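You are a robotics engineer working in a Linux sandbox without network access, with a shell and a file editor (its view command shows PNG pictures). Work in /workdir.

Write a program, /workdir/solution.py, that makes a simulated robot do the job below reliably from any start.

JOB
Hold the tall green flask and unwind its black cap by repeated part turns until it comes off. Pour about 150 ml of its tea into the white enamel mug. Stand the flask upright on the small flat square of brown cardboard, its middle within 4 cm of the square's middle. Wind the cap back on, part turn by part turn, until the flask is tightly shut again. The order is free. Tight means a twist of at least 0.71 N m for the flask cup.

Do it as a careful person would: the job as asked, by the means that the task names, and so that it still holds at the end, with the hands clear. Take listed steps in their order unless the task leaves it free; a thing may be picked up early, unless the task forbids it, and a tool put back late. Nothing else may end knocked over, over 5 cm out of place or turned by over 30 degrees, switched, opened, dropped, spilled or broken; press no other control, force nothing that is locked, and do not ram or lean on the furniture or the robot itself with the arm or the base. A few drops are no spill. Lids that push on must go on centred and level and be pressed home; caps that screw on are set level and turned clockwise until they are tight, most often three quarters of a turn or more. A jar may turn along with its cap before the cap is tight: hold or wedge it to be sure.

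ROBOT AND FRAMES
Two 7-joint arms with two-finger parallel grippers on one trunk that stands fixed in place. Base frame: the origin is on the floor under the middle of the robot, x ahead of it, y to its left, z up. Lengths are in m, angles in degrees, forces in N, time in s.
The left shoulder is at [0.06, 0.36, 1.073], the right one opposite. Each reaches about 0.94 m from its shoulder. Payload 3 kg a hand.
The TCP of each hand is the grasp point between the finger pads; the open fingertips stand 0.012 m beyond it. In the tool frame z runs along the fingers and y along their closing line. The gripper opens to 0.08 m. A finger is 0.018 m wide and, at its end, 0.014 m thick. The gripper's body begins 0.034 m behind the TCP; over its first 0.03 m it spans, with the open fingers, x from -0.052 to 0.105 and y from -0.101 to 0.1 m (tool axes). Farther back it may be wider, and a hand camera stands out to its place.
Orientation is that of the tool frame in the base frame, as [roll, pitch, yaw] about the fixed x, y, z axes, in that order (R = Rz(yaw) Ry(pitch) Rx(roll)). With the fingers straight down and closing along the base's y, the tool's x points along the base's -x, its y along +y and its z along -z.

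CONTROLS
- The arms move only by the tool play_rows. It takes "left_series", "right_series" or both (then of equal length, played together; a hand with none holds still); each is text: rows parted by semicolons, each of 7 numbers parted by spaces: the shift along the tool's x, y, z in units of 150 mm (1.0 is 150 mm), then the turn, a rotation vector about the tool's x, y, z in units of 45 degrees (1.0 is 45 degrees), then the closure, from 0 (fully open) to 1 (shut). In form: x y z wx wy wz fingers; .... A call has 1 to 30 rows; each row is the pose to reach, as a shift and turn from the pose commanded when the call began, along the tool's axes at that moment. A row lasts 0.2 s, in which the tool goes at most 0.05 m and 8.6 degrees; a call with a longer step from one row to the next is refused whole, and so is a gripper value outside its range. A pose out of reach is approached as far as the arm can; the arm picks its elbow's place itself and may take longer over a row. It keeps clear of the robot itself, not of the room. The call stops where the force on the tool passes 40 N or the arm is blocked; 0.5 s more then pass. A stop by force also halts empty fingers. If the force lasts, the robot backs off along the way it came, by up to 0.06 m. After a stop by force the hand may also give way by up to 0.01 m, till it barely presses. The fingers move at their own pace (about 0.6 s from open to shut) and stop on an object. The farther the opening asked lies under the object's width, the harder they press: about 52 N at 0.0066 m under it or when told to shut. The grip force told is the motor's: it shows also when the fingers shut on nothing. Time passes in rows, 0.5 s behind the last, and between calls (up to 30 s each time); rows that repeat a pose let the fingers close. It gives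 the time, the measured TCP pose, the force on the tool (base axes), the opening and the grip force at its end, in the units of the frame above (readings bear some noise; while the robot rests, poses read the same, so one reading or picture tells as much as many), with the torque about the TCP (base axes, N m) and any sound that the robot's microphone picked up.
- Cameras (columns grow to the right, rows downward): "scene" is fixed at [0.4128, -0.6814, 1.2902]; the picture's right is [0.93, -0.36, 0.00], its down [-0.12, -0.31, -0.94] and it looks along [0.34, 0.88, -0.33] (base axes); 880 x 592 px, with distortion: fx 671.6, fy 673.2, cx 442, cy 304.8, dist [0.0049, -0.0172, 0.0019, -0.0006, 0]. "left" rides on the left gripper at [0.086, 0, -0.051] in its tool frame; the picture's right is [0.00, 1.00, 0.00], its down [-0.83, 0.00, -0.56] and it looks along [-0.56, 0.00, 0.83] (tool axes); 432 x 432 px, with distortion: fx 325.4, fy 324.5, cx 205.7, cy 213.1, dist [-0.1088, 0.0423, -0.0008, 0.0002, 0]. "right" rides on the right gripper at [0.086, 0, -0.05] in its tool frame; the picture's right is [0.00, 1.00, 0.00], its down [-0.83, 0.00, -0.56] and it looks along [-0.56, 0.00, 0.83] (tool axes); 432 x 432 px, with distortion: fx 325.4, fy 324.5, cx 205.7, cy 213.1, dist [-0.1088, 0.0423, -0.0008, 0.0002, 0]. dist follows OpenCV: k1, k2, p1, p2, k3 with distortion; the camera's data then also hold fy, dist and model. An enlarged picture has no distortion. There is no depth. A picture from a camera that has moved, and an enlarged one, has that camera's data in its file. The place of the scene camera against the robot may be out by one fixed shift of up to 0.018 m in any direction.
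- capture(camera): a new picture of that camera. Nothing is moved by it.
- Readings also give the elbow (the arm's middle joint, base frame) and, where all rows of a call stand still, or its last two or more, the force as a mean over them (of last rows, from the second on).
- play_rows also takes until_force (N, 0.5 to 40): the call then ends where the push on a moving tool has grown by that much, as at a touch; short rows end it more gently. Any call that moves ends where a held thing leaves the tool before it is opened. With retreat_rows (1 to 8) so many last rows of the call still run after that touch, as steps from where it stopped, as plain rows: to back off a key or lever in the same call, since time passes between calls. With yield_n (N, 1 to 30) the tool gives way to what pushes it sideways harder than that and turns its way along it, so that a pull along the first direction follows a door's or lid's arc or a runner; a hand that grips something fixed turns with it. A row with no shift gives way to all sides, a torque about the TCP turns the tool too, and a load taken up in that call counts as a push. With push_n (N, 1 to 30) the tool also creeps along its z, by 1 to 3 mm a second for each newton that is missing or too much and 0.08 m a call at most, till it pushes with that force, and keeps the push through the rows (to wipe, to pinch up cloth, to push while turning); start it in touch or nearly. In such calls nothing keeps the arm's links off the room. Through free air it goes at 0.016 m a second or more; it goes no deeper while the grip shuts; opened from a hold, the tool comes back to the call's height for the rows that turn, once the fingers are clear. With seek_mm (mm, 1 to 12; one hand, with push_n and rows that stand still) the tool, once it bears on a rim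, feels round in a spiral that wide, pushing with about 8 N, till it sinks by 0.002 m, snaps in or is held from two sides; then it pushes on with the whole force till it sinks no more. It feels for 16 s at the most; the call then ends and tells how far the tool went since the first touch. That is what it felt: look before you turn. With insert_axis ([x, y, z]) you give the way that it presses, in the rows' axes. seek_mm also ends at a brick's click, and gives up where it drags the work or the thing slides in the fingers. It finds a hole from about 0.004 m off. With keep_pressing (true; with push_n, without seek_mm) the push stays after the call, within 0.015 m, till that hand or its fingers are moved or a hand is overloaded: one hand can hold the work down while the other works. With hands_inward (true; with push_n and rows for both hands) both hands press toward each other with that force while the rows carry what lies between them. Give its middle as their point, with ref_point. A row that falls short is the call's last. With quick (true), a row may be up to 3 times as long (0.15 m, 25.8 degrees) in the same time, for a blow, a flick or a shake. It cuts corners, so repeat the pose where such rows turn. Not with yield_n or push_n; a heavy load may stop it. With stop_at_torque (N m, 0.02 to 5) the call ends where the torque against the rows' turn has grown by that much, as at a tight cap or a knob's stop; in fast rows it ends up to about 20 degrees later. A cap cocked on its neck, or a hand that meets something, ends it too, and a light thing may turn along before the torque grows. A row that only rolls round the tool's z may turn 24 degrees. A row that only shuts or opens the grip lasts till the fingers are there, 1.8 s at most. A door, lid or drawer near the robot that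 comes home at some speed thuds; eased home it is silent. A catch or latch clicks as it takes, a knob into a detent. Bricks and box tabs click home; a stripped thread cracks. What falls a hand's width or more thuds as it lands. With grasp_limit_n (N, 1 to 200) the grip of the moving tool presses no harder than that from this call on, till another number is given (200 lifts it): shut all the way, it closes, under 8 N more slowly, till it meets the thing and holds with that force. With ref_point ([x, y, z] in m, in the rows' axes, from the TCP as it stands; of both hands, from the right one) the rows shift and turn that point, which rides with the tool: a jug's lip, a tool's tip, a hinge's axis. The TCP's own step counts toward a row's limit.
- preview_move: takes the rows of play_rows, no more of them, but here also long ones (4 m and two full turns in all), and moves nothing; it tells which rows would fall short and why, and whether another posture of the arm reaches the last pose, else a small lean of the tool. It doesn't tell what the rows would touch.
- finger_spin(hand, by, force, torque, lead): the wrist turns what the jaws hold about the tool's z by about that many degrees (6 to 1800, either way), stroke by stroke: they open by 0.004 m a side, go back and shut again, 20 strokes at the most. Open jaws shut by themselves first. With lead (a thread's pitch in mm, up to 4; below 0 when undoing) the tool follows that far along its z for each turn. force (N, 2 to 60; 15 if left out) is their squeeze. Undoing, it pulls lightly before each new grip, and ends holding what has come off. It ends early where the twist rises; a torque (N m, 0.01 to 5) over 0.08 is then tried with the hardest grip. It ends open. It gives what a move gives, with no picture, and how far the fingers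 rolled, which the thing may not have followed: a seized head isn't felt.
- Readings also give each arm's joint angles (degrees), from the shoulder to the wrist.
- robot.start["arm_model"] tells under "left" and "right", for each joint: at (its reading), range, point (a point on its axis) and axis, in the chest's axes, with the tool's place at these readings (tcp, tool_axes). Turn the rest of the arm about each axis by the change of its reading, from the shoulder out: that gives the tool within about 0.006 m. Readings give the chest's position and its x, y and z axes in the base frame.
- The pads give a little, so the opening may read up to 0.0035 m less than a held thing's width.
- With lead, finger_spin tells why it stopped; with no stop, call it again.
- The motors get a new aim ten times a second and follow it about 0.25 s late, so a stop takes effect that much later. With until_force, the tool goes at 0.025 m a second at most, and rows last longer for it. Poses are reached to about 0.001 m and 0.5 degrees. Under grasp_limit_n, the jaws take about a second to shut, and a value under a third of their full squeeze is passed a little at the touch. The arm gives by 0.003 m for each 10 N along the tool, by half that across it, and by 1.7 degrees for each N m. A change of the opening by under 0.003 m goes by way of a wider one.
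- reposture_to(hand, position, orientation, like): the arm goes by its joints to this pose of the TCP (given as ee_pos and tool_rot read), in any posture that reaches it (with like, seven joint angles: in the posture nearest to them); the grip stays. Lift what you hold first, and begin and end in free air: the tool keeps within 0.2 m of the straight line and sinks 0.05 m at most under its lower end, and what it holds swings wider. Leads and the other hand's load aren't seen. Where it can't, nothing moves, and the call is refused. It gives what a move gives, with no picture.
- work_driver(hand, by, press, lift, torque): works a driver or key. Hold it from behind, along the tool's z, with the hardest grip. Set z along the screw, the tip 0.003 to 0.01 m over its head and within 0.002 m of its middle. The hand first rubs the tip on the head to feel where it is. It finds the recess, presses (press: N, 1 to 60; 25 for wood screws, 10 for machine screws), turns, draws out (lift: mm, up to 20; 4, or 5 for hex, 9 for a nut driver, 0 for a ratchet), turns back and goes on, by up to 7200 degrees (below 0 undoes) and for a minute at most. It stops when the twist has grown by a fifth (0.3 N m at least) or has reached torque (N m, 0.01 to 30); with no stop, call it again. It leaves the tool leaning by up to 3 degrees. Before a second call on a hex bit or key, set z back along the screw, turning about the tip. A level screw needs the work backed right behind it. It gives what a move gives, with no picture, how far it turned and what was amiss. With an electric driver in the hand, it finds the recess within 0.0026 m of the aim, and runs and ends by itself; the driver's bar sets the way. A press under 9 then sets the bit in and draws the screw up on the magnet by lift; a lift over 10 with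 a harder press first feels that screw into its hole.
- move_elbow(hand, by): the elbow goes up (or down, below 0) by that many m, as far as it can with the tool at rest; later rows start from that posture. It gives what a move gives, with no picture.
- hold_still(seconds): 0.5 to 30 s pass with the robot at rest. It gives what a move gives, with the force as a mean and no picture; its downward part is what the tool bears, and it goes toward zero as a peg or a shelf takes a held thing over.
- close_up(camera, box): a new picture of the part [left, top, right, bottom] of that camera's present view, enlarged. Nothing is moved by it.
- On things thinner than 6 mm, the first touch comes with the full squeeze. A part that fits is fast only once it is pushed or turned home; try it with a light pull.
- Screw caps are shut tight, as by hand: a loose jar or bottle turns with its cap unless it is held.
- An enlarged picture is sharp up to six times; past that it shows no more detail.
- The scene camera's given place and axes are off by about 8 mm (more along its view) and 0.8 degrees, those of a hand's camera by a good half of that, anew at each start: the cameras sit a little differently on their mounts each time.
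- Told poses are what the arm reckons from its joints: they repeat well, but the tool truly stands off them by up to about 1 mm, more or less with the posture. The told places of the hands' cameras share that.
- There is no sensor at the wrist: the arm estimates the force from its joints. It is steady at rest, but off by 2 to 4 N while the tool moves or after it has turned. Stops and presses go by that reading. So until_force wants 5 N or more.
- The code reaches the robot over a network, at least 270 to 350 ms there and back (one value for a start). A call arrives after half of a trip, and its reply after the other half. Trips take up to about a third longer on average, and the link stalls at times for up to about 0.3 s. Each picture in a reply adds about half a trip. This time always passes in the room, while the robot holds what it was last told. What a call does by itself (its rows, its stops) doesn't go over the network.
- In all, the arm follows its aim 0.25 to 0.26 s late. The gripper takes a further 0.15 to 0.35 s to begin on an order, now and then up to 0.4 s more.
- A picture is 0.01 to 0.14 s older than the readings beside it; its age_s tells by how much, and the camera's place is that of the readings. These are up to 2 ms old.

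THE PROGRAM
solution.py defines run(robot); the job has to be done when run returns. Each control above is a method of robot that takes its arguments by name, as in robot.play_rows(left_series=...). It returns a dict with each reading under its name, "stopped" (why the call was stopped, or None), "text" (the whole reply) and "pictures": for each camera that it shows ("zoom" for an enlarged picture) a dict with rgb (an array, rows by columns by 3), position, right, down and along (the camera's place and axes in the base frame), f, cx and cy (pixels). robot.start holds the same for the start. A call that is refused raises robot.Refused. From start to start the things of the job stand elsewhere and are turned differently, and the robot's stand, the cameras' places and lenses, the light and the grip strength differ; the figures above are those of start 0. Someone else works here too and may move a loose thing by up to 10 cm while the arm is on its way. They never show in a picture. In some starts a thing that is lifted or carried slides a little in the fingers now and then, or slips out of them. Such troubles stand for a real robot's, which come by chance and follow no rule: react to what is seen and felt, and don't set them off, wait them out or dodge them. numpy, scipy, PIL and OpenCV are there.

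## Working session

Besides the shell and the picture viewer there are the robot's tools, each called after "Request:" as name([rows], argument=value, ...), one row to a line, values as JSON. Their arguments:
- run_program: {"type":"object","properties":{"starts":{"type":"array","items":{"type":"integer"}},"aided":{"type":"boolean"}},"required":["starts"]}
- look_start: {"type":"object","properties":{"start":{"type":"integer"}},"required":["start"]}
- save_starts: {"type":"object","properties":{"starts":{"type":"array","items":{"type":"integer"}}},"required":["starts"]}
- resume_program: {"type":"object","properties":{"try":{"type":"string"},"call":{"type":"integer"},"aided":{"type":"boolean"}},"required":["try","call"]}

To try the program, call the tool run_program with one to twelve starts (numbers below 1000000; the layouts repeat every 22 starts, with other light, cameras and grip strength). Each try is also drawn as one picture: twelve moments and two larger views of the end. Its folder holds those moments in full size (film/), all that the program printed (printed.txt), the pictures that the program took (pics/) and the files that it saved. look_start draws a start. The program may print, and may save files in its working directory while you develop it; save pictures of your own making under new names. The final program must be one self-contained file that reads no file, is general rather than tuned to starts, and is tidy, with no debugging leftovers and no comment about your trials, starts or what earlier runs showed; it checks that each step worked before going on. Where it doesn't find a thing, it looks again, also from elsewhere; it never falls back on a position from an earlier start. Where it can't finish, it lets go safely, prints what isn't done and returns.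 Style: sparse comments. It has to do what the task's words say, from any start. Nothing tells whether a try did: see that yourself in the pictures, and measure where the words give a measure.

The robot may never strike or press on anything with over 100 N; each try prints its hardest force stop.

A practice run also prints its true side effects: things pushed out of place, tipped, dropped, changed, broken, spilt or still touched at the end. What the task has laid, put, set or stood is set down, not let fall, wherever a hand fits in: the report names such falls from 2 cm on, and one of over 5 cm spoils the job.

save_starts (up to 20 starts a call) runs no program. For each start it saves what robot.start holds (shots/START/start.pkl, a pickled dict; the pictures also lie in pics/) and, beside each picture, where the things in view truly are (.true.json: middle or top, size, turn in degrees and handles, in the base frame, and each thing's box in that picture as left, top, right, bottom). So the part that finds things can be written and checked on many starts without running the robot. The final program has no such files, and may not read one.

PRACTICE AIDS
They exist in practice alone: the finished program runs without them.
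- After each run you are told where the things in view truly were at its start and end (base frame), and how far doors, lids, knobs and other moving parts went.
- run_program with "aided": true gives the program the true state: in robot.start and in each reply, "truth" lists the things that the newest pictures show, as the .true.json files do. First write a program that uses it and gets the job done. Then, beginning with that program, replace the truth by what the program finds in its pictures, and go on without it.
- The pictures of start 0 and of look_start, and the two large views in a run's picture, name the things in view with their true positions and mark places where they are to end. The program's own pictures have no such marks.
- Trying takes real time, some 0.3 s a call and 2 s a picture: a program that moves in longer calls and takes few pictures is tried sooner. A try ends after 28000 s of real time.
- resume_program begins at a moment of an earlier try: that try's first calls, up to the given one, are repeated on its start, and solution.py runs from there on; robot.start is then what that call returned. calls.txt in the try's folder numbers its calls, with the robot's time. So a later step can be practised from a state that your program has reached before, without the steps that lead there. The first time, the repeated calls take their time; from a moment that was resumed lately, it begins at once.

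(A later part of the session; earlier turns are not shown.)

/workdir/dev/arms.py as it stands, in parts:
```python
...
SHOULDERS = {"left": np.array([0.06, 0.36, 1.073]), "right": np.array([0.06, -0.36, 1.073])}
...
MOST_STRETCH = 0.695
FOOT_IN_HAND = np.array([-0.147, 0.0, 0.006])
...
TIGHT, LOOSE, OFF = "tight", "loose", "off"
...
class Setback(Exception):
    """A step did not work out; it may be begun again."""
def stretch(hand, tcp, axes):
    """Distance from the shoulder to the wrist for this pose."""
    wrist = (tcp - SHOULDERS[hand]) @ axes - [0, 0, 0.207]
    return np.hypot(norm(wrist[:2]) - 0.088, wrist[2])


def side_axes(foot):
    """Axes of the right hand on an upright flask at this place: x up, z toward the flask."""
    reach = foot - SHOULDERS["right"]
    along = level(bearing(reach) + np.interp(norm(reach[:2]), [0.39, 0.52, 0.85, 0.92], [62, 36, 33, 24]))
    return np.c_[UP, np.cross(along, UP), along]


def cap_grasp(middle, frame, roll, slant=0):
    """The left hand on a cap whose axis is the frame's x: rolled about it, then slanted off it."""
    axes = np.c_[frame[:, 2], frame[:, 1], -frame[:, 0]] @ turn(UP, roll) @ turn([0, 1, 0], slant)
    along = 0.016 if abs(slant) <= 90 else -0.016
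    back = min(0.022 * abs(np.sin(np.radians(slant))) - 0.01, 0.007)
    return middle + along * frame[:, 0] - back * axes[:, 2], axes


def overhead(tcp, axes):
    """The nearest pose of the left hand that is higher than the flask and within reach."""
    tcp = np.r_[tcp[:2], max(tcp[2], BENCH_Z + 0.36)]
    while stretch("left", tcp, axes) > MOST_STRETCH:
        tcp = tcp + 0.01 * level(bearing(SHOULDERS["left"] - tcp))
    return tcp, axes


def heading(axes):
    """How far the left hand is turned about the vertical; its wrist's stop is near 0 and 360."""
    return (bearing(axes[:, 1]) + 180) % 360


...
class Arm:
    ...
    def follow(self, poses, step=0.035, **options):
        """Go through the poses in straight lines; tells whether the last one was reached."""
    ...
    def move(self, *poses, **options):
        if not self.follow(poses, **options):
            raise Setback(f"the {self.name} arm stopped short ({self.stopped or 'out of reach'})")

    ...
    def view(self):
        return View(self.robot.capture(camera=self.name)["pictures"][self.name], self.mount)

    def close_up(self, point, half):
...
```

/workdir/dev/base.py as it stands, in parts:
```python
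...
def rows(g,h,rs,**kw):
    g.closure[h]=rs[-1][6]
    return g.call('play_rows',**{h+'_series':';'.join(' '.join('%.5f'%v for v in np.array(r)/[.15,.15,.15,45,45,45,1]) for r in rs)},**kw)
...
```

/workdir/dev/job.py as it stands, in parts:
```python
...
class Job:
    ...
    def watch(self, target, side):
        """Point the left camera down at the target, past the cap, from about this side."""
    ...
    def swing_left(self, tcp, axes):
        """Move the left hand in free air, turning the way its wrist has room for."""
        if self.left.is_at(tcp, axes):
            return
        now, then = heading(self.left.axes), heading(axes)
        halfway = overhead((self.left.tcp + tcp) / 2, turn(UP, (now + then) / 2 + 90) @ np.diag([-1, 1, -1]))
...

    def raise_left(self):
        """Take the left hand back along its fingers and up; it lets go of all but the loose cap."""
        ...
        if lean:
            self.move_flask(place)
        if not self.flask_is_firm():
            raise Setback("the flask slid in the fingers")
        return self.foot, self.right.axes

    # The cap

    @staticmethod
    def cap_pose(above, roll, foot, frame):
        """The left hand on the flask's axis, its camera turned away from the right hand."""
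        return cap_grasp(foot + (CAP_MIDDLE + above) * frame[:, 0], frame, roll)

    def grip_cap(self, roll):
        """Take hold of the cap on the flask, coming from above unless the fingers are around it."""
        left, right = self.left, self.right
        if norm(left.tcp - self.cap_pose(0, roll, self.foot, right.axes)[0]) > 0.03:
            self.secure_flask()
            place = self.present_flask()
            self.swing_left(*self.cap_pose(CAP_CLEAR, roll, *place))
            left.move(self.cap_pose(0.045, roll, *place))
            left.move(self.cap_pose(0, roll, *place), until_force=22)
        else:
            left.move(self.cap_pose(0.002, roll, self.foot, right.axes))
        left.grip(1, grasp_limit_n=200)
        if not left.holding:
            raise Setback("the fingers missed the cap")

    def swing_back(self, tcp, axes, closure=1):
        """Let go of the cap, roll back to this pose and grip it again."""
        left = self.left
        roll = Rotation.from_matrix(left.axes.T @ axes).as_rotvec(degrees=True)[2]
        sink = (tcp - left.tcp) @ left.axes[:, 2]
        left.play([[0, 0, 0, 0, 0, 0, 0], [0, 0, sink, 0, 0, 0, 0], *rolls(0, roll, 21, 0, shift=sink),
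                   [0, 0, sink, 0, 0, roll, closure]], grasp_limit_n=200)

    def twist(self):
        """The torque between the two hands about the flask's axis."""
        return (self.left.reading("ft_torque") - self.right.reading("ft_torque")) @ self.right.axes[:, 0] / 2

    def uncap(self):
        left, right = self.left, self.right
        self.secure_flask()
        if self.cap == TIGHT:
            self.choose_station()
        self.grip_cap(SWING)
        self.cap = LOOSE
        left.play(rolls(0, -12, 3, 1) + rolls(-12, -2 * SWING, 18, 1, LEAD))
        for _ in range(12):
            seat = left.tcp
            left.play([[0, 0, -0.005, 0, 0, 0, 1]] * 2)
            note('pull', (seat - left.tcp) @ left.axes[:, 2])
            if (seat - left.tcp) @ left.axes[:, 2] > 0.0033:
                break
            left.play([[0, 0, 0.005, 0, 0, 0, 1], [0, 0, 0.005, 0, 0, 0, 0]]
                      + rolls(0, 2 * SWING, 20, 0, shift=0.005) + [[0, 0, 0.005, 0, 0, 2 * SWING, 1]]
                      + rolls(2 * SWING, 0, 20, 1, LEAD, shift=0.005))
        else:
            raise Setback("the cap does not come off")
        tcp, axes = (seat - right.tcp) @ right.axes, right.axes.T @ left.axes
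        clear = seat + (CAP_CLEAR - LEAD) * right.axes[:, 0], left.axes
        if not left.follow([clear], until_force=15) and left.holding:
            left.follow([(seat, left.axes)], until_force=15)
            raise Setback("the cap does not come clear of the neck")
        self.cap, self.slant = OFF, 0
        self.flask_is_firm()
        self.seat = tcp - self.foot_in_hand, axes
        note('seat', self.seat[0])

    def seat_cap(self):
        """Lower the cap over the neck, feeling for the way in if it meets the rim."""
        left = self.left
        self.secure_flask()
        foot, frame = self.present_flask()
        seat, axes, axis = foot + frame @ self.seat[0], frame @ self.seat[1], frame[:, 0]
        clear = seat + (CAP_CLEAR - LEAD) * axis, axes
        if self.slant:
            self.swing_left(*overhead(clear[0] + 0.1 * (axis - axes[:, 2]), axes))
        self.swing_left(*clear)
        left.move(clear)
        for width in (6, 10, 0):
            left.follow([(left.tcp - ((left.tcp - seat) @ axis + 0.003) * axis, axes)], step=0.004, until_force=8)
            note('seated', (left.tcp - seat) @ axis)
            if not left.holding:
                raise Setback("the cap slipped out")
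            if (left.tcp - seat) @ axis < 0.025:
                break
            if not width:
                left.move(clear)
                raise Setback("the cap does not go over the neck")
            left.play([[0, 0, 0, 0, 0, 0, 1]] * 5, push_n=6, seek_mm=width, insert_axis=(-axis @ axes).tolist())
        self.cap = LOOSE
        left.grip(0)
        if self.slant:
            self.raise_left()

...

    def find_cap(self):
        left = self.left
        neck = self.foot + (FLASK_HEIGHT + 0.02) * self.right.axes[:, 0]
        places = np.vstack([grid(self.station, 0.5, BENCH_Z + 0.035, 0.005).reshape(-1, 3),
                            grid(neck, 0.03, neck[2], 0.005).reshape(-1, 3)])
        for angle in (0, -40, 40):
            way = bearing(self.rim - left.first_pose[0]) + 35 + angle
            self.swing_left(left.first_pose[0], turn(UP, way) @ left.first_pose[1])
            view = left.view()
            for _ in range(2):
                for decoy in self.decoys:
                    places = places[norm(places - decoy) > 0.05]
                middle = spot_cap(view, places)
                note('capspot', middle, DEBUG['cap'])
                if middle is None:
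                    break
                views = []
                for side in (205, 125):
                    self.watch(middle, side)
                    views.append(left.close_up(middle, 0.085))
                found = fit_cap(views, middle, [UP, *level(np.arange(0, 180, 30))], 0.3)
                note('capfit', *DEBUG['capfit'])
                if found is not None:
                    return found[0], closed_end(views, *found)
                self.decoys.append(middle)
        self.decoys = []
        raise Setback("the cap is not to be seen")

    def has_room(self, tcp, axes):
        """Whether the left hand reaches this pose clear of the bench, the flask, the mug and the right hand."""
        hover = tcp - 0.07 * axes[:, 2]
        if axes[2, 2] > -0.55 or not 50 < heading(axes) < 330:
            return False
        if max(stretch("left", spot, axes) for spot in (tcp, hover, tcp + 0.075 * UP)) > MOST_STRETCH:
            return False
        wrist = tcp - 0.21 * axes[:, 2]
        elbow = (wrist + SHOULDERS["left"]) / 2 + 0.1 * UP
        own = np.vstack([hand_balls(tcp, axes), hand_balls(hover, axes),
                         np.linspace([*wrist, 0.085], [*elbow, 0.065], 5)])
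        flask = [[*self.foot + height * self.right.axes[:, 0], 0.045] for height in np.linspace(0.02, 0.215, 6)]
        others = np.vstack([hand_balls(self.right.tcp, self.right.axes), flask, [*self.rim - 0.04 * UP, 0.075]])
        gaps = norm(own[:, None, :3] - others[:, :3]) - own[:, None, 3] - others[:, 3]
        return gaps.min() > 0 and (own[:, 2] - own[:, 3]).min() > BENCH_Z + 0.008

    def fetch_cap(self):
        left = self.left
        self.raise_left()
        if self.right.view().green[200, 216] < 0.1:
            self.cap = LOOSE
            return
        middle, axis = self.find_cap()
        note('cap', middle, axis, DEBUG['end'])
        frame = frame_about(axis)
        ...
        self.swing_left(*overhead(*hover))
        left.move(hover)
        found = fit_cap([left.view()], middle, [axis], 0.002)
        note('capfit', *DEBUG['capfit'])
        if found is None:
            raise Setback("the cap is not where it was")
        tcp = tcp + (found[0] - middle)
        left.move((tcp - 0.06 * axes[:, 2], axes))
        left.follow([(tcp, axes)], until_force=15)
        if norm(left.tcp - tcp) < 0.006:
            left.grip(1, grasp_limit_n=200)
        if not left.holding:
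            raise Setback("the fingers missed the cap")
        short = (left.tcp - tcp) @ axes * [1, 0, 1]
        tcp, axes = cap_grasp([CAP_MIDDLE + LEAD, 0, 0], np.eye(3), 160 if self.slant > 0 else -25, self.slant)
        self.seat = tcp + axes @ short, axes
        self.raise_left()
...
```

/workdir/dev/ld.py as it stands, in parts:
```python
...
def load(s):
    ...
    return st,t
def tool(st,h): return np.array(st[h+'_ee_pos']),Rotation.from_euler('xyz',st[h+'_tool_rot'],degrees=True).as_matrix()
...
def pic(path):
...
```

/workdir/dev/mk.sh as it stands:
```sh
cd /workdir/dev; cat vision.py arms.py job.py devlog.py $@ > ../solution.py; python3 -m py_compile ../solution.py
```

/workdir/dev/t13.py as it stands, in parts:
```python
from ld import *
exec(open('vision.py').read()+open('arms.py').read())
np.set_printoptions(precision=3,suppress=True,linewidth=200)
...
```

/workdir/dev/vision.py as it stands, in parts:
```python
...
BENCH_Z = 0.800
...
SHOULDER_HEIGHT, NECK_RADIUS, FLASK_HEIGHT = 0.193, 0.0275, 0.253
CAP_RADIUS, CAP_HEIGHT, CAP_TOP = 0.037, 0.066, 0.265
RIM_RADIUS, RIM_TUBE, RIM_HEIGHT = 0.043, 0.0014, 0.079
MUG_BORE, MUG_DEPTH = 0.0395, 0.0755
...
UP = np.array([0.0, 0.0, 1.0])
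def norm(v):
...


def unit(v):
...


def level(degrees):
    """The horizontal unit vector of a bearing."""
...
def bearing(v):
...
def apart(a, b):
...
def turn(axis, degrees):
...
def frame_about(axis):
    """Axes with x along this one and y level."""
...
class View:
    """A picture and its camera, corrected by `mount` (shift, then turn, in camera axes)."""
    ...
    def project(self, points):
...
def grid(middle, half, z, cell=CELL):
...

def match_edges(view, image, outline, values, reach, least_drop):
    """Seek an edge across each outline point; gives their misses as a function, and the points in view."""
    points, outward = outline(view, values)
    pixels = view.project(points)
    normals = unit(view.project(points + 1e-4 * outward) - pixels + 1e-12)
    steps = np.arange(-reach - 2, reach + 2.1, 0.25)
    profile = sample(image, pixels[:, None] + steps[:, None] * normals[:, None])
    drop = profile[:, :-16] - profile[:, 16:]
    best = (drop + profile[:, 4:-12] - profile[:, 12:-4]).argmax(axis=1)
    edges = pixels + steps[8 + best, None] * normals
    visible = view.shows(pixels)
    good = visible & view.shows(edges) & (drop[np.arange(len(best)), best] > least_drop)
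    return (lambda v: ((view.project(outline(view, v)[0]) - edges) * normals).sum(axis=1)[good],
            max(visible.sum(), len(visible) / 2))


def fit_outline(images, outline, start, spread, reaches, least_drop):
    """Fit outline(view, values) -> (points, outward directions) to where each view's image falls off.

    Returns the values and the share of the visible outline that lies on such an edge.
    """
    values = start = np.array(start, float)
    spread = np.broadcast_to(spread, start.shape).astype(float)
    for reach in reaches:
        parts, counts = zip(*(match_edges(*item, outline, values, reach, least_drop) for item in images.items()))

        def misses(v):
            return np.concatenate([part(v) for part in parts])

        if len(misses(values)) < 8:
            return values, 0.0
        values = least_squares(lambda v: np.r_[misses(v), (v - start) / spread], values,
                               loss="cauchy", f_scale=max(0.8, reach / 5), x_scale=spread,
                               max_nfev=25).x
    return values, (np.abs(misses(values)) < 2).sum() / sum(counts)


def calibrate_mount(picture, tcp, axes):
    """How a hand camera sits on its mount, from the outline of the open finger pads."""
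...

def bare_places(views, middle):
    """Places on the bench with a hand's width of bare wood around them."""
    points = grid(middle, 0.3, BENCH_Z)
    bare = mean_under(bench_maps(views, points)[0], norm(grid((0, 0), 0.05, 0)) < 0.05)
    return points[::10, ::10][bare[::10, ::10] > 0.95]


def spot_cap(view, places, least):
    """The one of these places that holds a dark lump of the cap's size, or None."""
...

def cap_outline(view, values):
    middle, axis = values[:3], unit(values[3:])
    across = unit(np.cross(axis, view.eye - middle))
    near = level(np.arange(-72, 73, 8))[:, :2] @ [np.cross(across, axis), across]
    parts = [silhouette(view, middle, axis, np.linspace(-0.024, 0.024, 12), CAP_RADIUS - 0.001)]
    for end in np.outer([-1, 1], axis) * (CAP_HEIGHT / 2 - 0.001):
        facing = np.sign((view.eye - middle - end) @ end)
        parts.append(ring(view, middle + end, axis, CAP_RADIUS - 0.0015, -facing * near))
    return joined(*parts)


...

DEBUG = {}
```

View /workdir/pics/a.png

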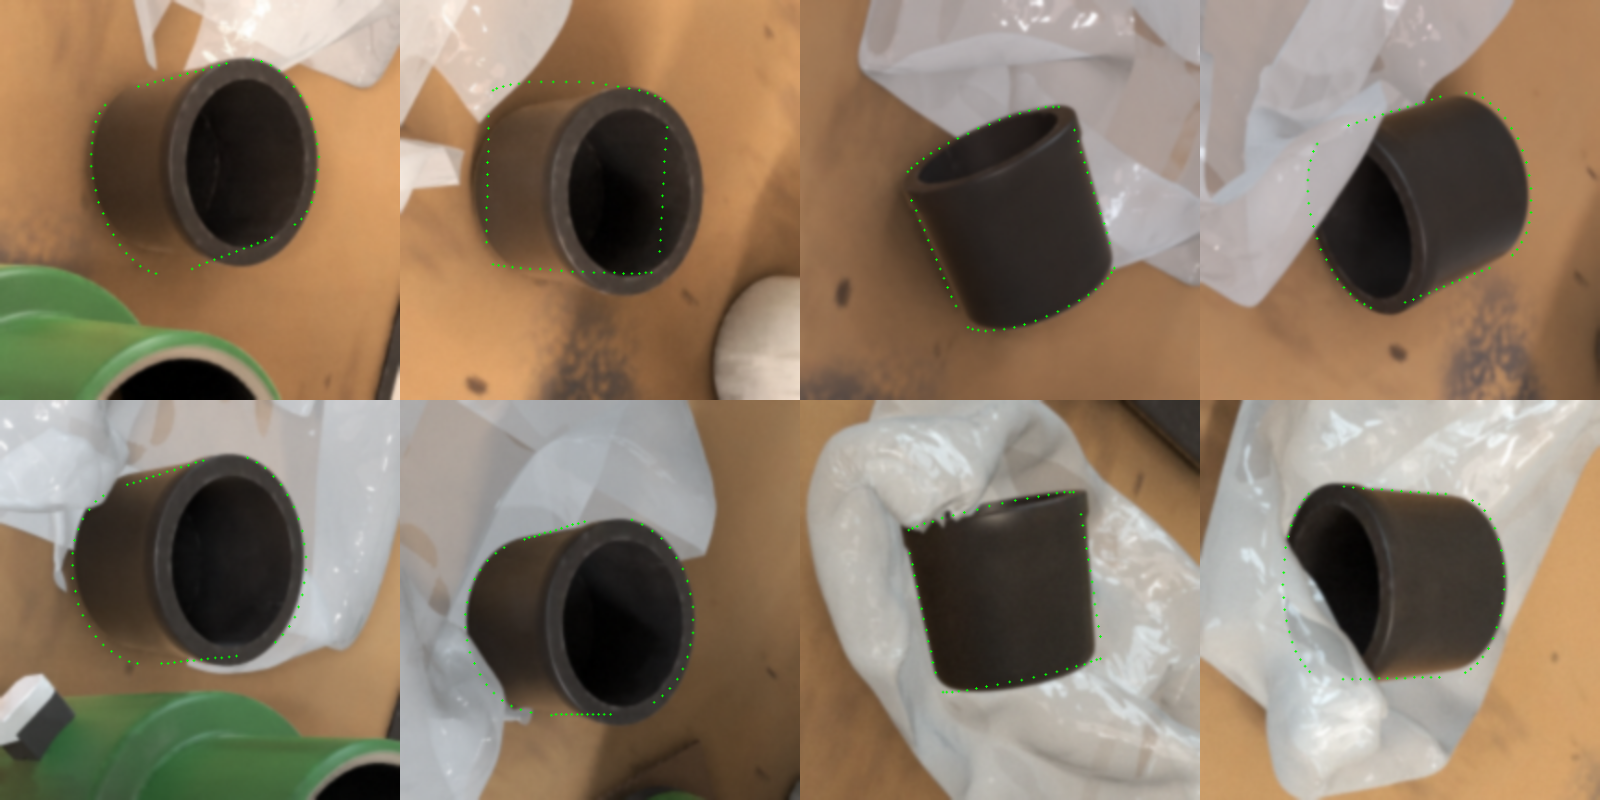

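```bash
cd /workdir/dev && python3 - <<'E'
v=open('vision.py').read()
a=v.index('def cap_outline('); b=v.index('DEBUG = {}')
v=v[:a]+'''def draw_cap(view, middle, axis):
    """How much the cap would darken each pixel; its hollow is darkest."""
    circle = level(np.arange(0, 360, 10))[:, :2] @ frame_about(axis)[:, 1:].T
    hollow = [(CAP_PROFILE[:1] - [0, 0.007], 255)] * int((middle - view.eye) @ axis > CAP_HEIGHT / 2)
    image = np.zeros(view.bright.shape, np.uint8)
    for profile, shade in [(CAP_PROFILE, 150)] + hollow:
        pixels = view.project(np.vstack([middle + height * axis + radius * circle for height, radius in profile]))
        cv2.fillConvexPoly(image, cv2.convexHull(np.int32(pixels * 16)), shade, shift=4)
    return image


def match_cap(view, middle, axis):
    """How well the cap fits the picture near this place, and the level shift that fits it best."""
    dark = np.clip(np.percentile(view.bright, 70) - view.bright, 0.45, 2.2)
    drawn = draw_cap(view, middle, axis)
    room = round(0.012 * view.focal[0] / norm(middle - view.eye))
    left, top, width, height = cv2.boundingRect(drawn)

    def around(image, margin):
        padded = np.pad(np.float32(image), margin, mode="edge")
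        return padded[top:top + height + 2 * margin, left:left + width + 2 * margin]

    scores = cv2.matchTemplate(around(dark, 3 * room), around(drawn, room), cv2.TM_CCOEFF_NORMED)
    _, score, _, at = cv2.minMaxLoc(scores)
    slopes = (view.project(middle + 0.001 * np.eye(3)[:2]) - view.project(middle)) / 0.001
    return score * drawn.any(), np.r_[(np.array(at) - 2 * room) @ np.linalg.pinv(slopes), 0]


def fit_cap(views, poses):
    """The best of these poses (middle, axis toward the closed end), shifted as the last view asks; or None."""
    matches = [[match_cap(view, *pose) for view in views] for pose in poses]
    scores = [np.mean([score for score, _ in match]) for match in matches]
    best = np.argmax(scores)
    middle, axis = poses[best]
    DEBUG['capfit'] = middle + matches[best][-1][1], axis, np.sort(scores)[::-1][[0, 1, len(scores) // 4]]
    return (middle + matches[best][-1][1], axis) if scores[best] > 0.75 else None


'''+v[b:]
v=v.replace('''RIM_RADIUS, RIM_TUBE''','''CAP_PROFILE = np.array([(-0.033, 0.0365), (-0.027, 0.0365), (0.027, 0.034), (0.031, 0.0325), (0.033, 0.029)])
RIM_RADIUS, RIM_TUBE''',1)
open('vision.py','w').write(v)
E
cat > t14.py <<'E'
from ld import *
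import sys,time
exec(open('vision.py').read()+open('arms.py').read())
np.set_printoptions(precision=3,suppress=True,linewidth=200)
def half(p):
    p=dict(p); p['rgb']=cv2.resize(p['rgb'],None,fx=.5,fy=.5,interpolation=cv2.INTER_AREA)
    for k in ('f','fy'): 
        if p.get(k): p[k]/=2
    for k in ('cx','cy'): p[k]=(p[k]+.5)/2-.5
    return p
def poses(m):
    return [(np.r_[m[:2],0.833],a) for a in (UP,-UP)]+[(np.r_[m[:2],0.837],a) for a in level(np.arange(0,360,10))]
tiles=[]
def tile(v):
    im=v.rgb.astype(np.uint8).copy(); m,a=DEBUG['capfit'][:2]; m=m+match_cap(v,m,a)[1]
    im[cv2.Canny(draw_cap(v,m,a),50,100)>0]=(0,255,0); tiles.append(cv2.resize(im,(380,380)))
for s,mid in ((3,[0.839,0.022]),(4,[0.686,0.07]),(6,[0.839,0.088]),(8,[0.685,0.133]),(10,[.68,.02]),(12,[.65,-.04]),(1,[.95,-.15])):
    st,t=load(s); m,_=calibrate_mount(st['pictures']['left'],*tool(st,'left'))
    zs=sorted(os.path.basename(p)[:-4] for p in glob.glob(f'../runs/020_start{s}/pics/*_zoom.png'))
    ls=sorted(os.path.basename(p)[:-4] for p in glob.glob(f'../runs/020_start{s}/pics/*_left.png'))
    wide=View(pic(f'020_start{s}/{ls[1]}'),m)
    mid=spot_cap(wide,grid(mid,.3,.835,.005).reshape(-1,3),0.5); print(mid,DEBUG['cap'])
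    views=[View(half(pic(f'020_start{s}/{n}')),m) for n in zs[:2]]
    for vs in ([wide],views[:1],views[1:],views):
        if not vs: continue
        t0=time.time(); r=fit_cap(vs,poses(mid)); print(s,len(vs),*DEBUG['capfit'],round(time.time()-t0,1))
    for v in views: tile(v)
    if s in (4,8):
        v=View(pic(f'020_start{s}/{ls[2]}'),m); t0=time.time(); fit_cap([v],poses(r[0])); print('hover',*DEBUG['capfit'],time.time()-t0); tile(v)
    if s==3:
        views=[View(half(pic(f'020_start{s}/{n}')),m) for n in zs[2:4]]
        fit_cap(views,poses(np.array([0.729,0.422,0.835]))); print('decoy',*DEBUG['capfit'])
Image.fromarray(np.vstack([np.hstack(tiles[:5]),np.hstack(tiles[5:])])).save('../pics/a.png')
E
python3 t14.py; for s in 10 12 1; do sed -n '/DROP ROW/,/## grasp/p' ../runs/020_start$s/printed.txt | grep 'TRUE flask cup' | tail -1; done
```

```text
[0.839 0.027 0.835] 0.88127637
3 1 [0.828 0.036 0.833] [-0. -0. -1.] [0.91  0.751 0.712] 0.1
3 1 [0.831 0.035 0.833] [-0. -0. -1.] [0.894 0.72  0.696] 0.1
3 1 [0.835 0.035 0.833] [-0. -0. -1.] [0.86  0.721 0.674] 0.1
3 2 [0.835 0.035 0.833] [-0. -0. -1.] [0.877 0.699 0.674] 0.2
decoy [0.738 0.448 0.837] [-0.985  0.174  0.   ] [0.502 0.501 0.453]
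[0.686 0.065 0.835] 0.9055278
4 1 [0.693 0.063 0.837] [ 0.766 -0.643  0.   ] [0.917 0.893 0.827] 0.1
4 1 [0.691 0.063 0.837] [ 0.766 -0.643  0.   ] [0.921 0.89  0.803] 0.1
4 1 [0.694 0.067 0.837] [ 0.766 -0.643  0.   ] [0.835 0.834 0.744] 0.1
4 2 [0.694 0.067 0.837] [ 0.766 -0.643  0.   ] [0.878 0.857 0.78 ] 0.1
hover [0.695 0.066 0.837] [ 0.766 -0.643  0.   ] [0.941 0.897 0.78 ] 0.1735851764678955
[0.829 0.088 0.835] 0.8981431
6 1 [0.821 0.096 0.833] [-0. -0. -1.] [0.899 0.763 0.73 ] 0.1
6 1 [0.824 0.099 0.833] [-0. -0. -1.] [0.933 0.788 0.727] 0.1
6 1 [0.826 0.099 0.833] [-0. -0. -1.] [0.909 0.744 0.698] 0.1
6 2 [0.826 0.099 0.833] [-0. -0. -1.] [0.921 0.766 0.716] 0.1
[0.69  0.138 0.835] 0.82122475
8 1 [0.678 0.139 0.837] [-0.5    0.866  0.   ] [0.822 0.821 0.787] 0.1
8 1 [0.682 0.137 0.837] [ 0.5   -0.866  0.   ] [0.876 0.864 0.794] 0.1
8 1 [0.695 0.139 0.837] [ 0.643 -0.766  0.   ] [0.773 0.773 0.7  ] 0.1
8 2 [0.692 0.14  0.837] [ 0.5   -0.866  0.   ] [0.823 0.809 0.741] 0.2
hover [0.687 0.135 0.837] [ 0.643 -0.766  0.   ] [0.844 0.823 0.736] 0.16324138641357422
[0.685 0.015 0.835] 0.80023986
10 1 [0.684 0.018 0.837] [0.174 0.985 0.   ] [0.742 0.725 0.658] 0.1
[ 0.645 -0.04   0.835] 0.83245623
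12 1 [ 0.653 -0.038  0.833] [-0. -0. -1.] [0.812 0.648 0.634] 0.1
[ 0.95  -0.16   0.835] 0.86891997
1 1 [ 0.944 -0.151  0.837] [-0.766  0.643  0.   ] [0.881 0.879 0.795] 0.1
      TRUE flask cup [0.689, 0.033, 0.837] -37.0 90 
      TRUE flask cup [0.656, -0.045, 0.833] -92.0 180 
      TRUE flask cup [0.947, -0.15, 0.839] 37.0 96 
```

View /workdir/pics/a.png

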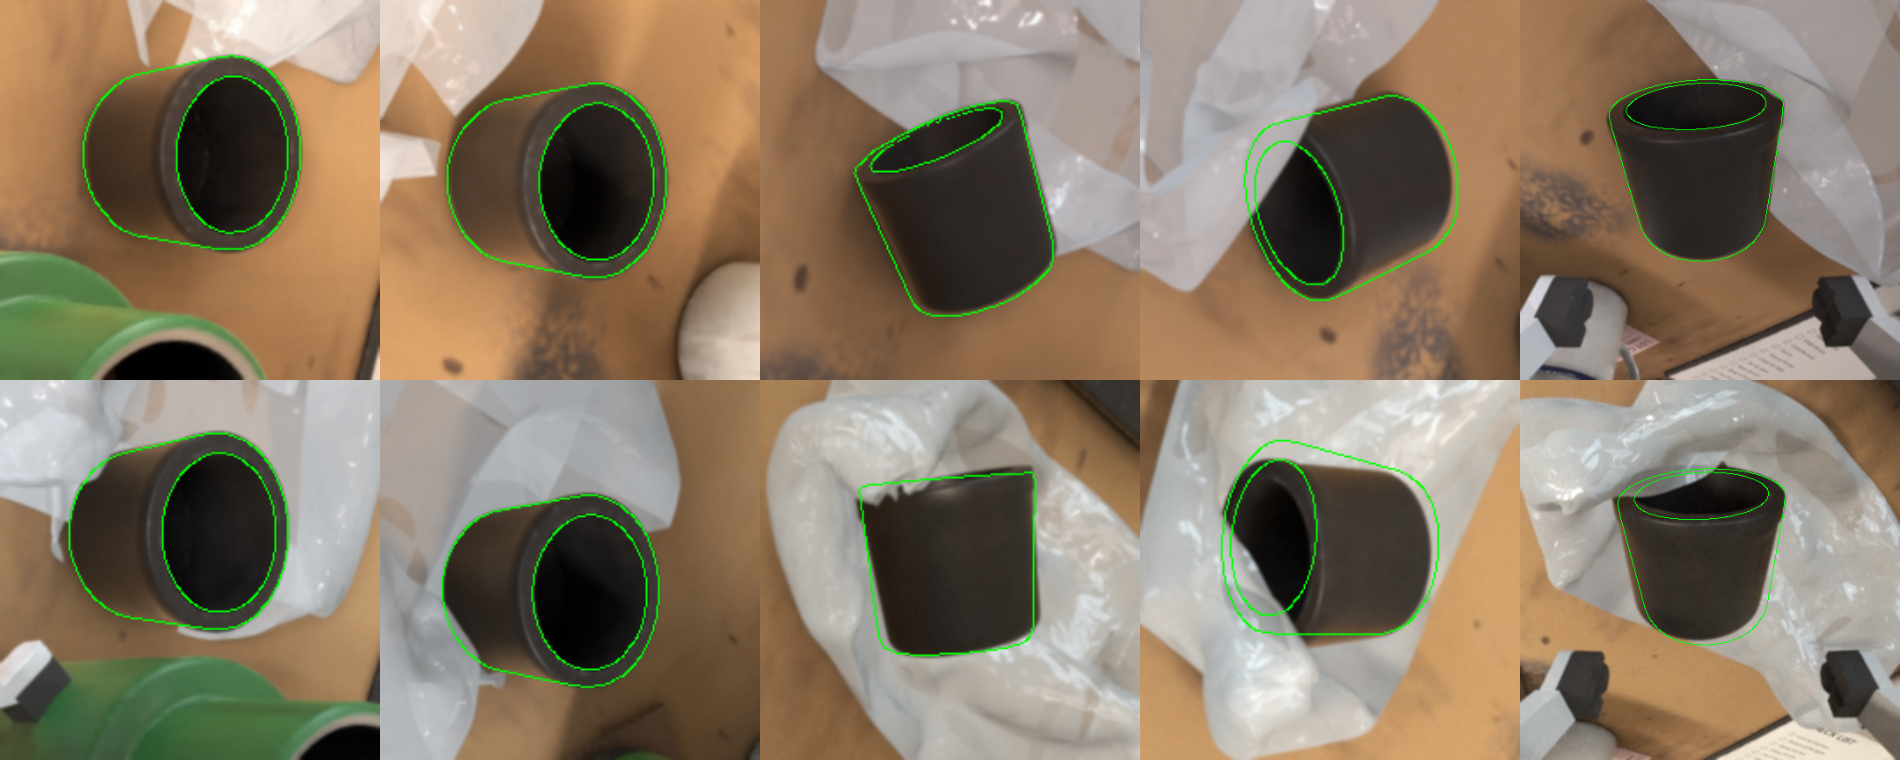

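```bash
cd /workdir/dev && python3 - <<'E'
v=open('vision.py').read(); o=open('vision_v1.py').read()
a=v.index('def match_edges('); b=v.index('def bare_places(')
v=v[:a]+o[o.index('def fit_outline('):o.index('DEBUG = {}')]+v[b:]
v=v.replace('if scores[best] > 0.75 else None','if scores[best] > 0.68 else None')
open('vision.py','w').write(v)

j=open('job.py').read()
a=j.index('    def find_cap('); b=j.index('    def has_room(')
j=j[:a]+'''    @staticmethod
    def resting_poses(place):
        """The ways in which the cap can rest here: on the bench, or cocked on the flask's neck."""
        if place[2] > BENCH_Z + 0.1:
            return [(place, turn(level(way), tilt) @ UP) for way in range(0, 360, 20) for tilt in (5, 15, 25, 35)]
        return ([(np.r_[place[:2], BENCH_Z + CAP_HEIGHT / 2], axis) for axis in (UP, -UP)]
                + [(np.r_[place[:2], BENCH_Z + CAP_RADIUS], axis) for axis in level(np.arange(0, 360, 6))])

    def find_cap(self):
        left = self.left
        neck = self.foot + (FLASK_HEIGHT + 0.02) * self.right.axes[:, 0]
        places = np.vstack([grid(self.station, 0.6, BENCH_Z + 0.035, 0.005).reshape(-1, 3),
                            grid(neck, 0.03, neck[2], 0.005).reshape(-1, 3)])
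        places = places[abs(apart(places, SHOULDERS["left"]) - 0.73) < 0.25]
        for least, angle in product((0.72, 0.45), (0, -35, 40)):
            way = bearing(self.rim - left.first_pose[0]) + 35 + angle
            self.swing_left(left.first_pose[0], turn(UP, way) @ left.first_pose[1])
            place = spot_cap(left.view(), places, least)
            note('capspot', place, DEBUG['cap'])
            if place is not None:
                first = left.close_up(place, 0.16)
                self.watch(place, bearing(first.eye - place) - 50)
                found = fit_cap([first, left.close_up(place, 0.16)], self.resting_poses(place))
                note('capfit', *DEBUG['capfit'])
                if found is not None:
                    return found
                places = places[norm(places - place) > 0.04]
        raise Setback("the cap is not to be seen")

'''+j[b:]
a=j.index('    def fetch_cap('); b=j.index('        left.follow([(tcp, axes)], until_force=15)')
j=j[:a]+'''    def plan_grasp(self, middle, axis):
        """The steepest grasp that has room, if possible one that leaves the open end free."""
        frame, grasps = frame_about(axis), []
        for roll, slant in product(range(0, 360, 10), range(-140, 141, 10)):
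            tcp, axes = cap_grasp(middle, frame, roll, slant)
            if self.has_room(tcp, axes):
                cost = (abs(slant) > 90) + axes[2, 2] + 0.1 * (slant > 0) - 0.02 * (axes * self.left.axes).sum()
                grasps.append((cost, tcp, axes, slant))
        if not grasps:
            raise Setback("the cap lies out of reach")
        return min(grasps, key=lambda grasp: grasp[0])[1:]

    def fetch_cap(self):
        left = self.left
        self.raise_left()
        if self.right.view().green[200, 216] < 0.1:
            self.cap = LOOSE
            return
        found = self.find_cap()
        for _ in range(4):
            tcp, axes, self.slant = self.plan_grasp(*found)
            note('grasp', self.slant, np.degrees(np.arccos(-axes[2, 2])), heading(axes))
            hover = tcp - 0.07 * axes[:, 2], axes
            if norm(left.tcp - hover[0]) < 0.025 and (axes * left.axes).sum() > 2.85:
                break
            self.raise_left()
            self.swing_left(*overhead(*hover))
            left.move(hover)
            found = fit_cap([left.view()], self.resting_poses(found[0]))
            note('capfit', *DEBUG['capfit'])
            if found is None:
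                raise Setback("the cap is not where it was")
        else:
            raise Setback("the cap does not stay in place")
        left.move(hover, (tcp - 0.06 * axes[:, 2], axes))
'''+j[b:]
j=j.replace('''        note('seat', self.seat[0])
''','''        note('seat', self.seat[0])
        if left.holding:
            left.follow([self.beside_neck(*clear)], step=0.02)
''')
j=j.replace('''    def grip_cap(self, roll):''','''    def beside_neck(self, tcp, axes):
        """The same pose moved sideways off the neck, away from the right hand."""
        return within_reach(tcp + 0.09 * self.right.axes[:, 2], axes)

    def grip_cap(self, roll):''')
j=j.replace('''        self.swing_left(*clear)
        left.move(clear)
''','''        else:
            self.swing_left(*self.beside_neck(*clear))
        left.move(clear, step=0.02)
        left.move(clear)
''')
open('job.py','w').write(j)
a=open('arms.py').read()
i=a.index('def overhead('); k=a.index('def heading(')
a=a[:i]+'''def within_reach(tcp, axes):
    """The pose, drawn toward the left shoulder as far as that arm needs."""
    while stretch("left", tcp, axes) > MOST_STRETCH:
        tcp = tcp + 0.005 * unit(SHOULDERS["left"] + 0.1 * UP - tcp)
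    return tcp, axes


def overhead(tcp, axes):
    """The pose, raised above the flask's height."""
    return within_reach(np.r_[tcp[:2], max(tcp[2], BENCH_Z + 0.36)], axes)


'''+a[k:]
open('arms.py','w').write(a)
E
cat > t15.py <<'E'
from ld import *
import time, types
exec(open('vision.py').read()+open('arms.py').read()+open('job.py').read())
def note(*a): pass
job=Job.__new__(Job); foot=np.array([0.655,-0.05,0.804]); A=side_axes(foot)
job.foot_in_hand=FOOT_IN_HAND
job.right=types.SimpleNamespace(tcp=foot-A@FOOT_IN_HAND,axes=A); job.left=types.SimpleNamespace(axes=np.diag([-1.,1,-1]))
job.rim=np.array([0.80,-0.135,0.879])
t0=time.time();n=0
for y in (0.3,0.2,0.1,0.04,-0.02):
    row=[]
    for x in (0.66,0.72,0.78,0.84,0.9):
        s=''
        for ax in [UP,-UP,*level(np.arange(0,360,45))]:
            try:
                tcp,axes,sl=job.plan_grasp(np.array([x,y,0.835]),ax); s+='o' if abs(sl)<=90 else 'r'
            except Setback: s+='.'
            n+=1
        row.append(s[:2]+' '+s[2:])
    print(y,' | '.join(row))
print((time.time()-t0)/n)
E
python3 t15.py
```

```text
0.3 or oooooooo | or oooooooo | or oooooooo | or rooooooo | or rrooooor
0.2 or oooooooo | or oooooooo | or oooooooo | or rooooooo | or rr.ooo.r
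0.1 or oooooooo | or oooooooo | or oooooooo | or roooooor | or r..oo..r
0.04 or .ooo.rrr | or oooorrrr | or oooooorr | or rroooorr | .. r...o...
-0.02 .. ..o...r. | o. oo..rr.. | or .oo..rr. | or ..oo..rr | .. ........
0.03567989730834961
```

```bash
cd /workdir/dev && cat > x3.py <<'E'


_init = Job.__init__
def _patched(self, robot):
    _init(self, robot)
    left = self.left
    state = [int(abs(robot.start['left_ee_pos'][0]) * 1e4 + abs(robot.start['right_ee_pos'][1]) * 1e4) % 10]
    play = left.play
    def cut(rows, **options):
        k = state[0]
        if self.cap != OFF or k >= len(rows):
            state[0] -= len(rows) * (self.cap == OFF)
            return play(rows, **options)
        note('DROP ROW', k, len(rows))
        play([[*r[:6], int(i < k)] for i, r in enumerate(rows[:k + 3])], **options)
        self.poured = 150
        left.play = play
        raise Setback('practice drop')
    left.play = cut
Job.__init__ = _patched
E
sh mk.sh x3.py
```

```text
(no output)
```

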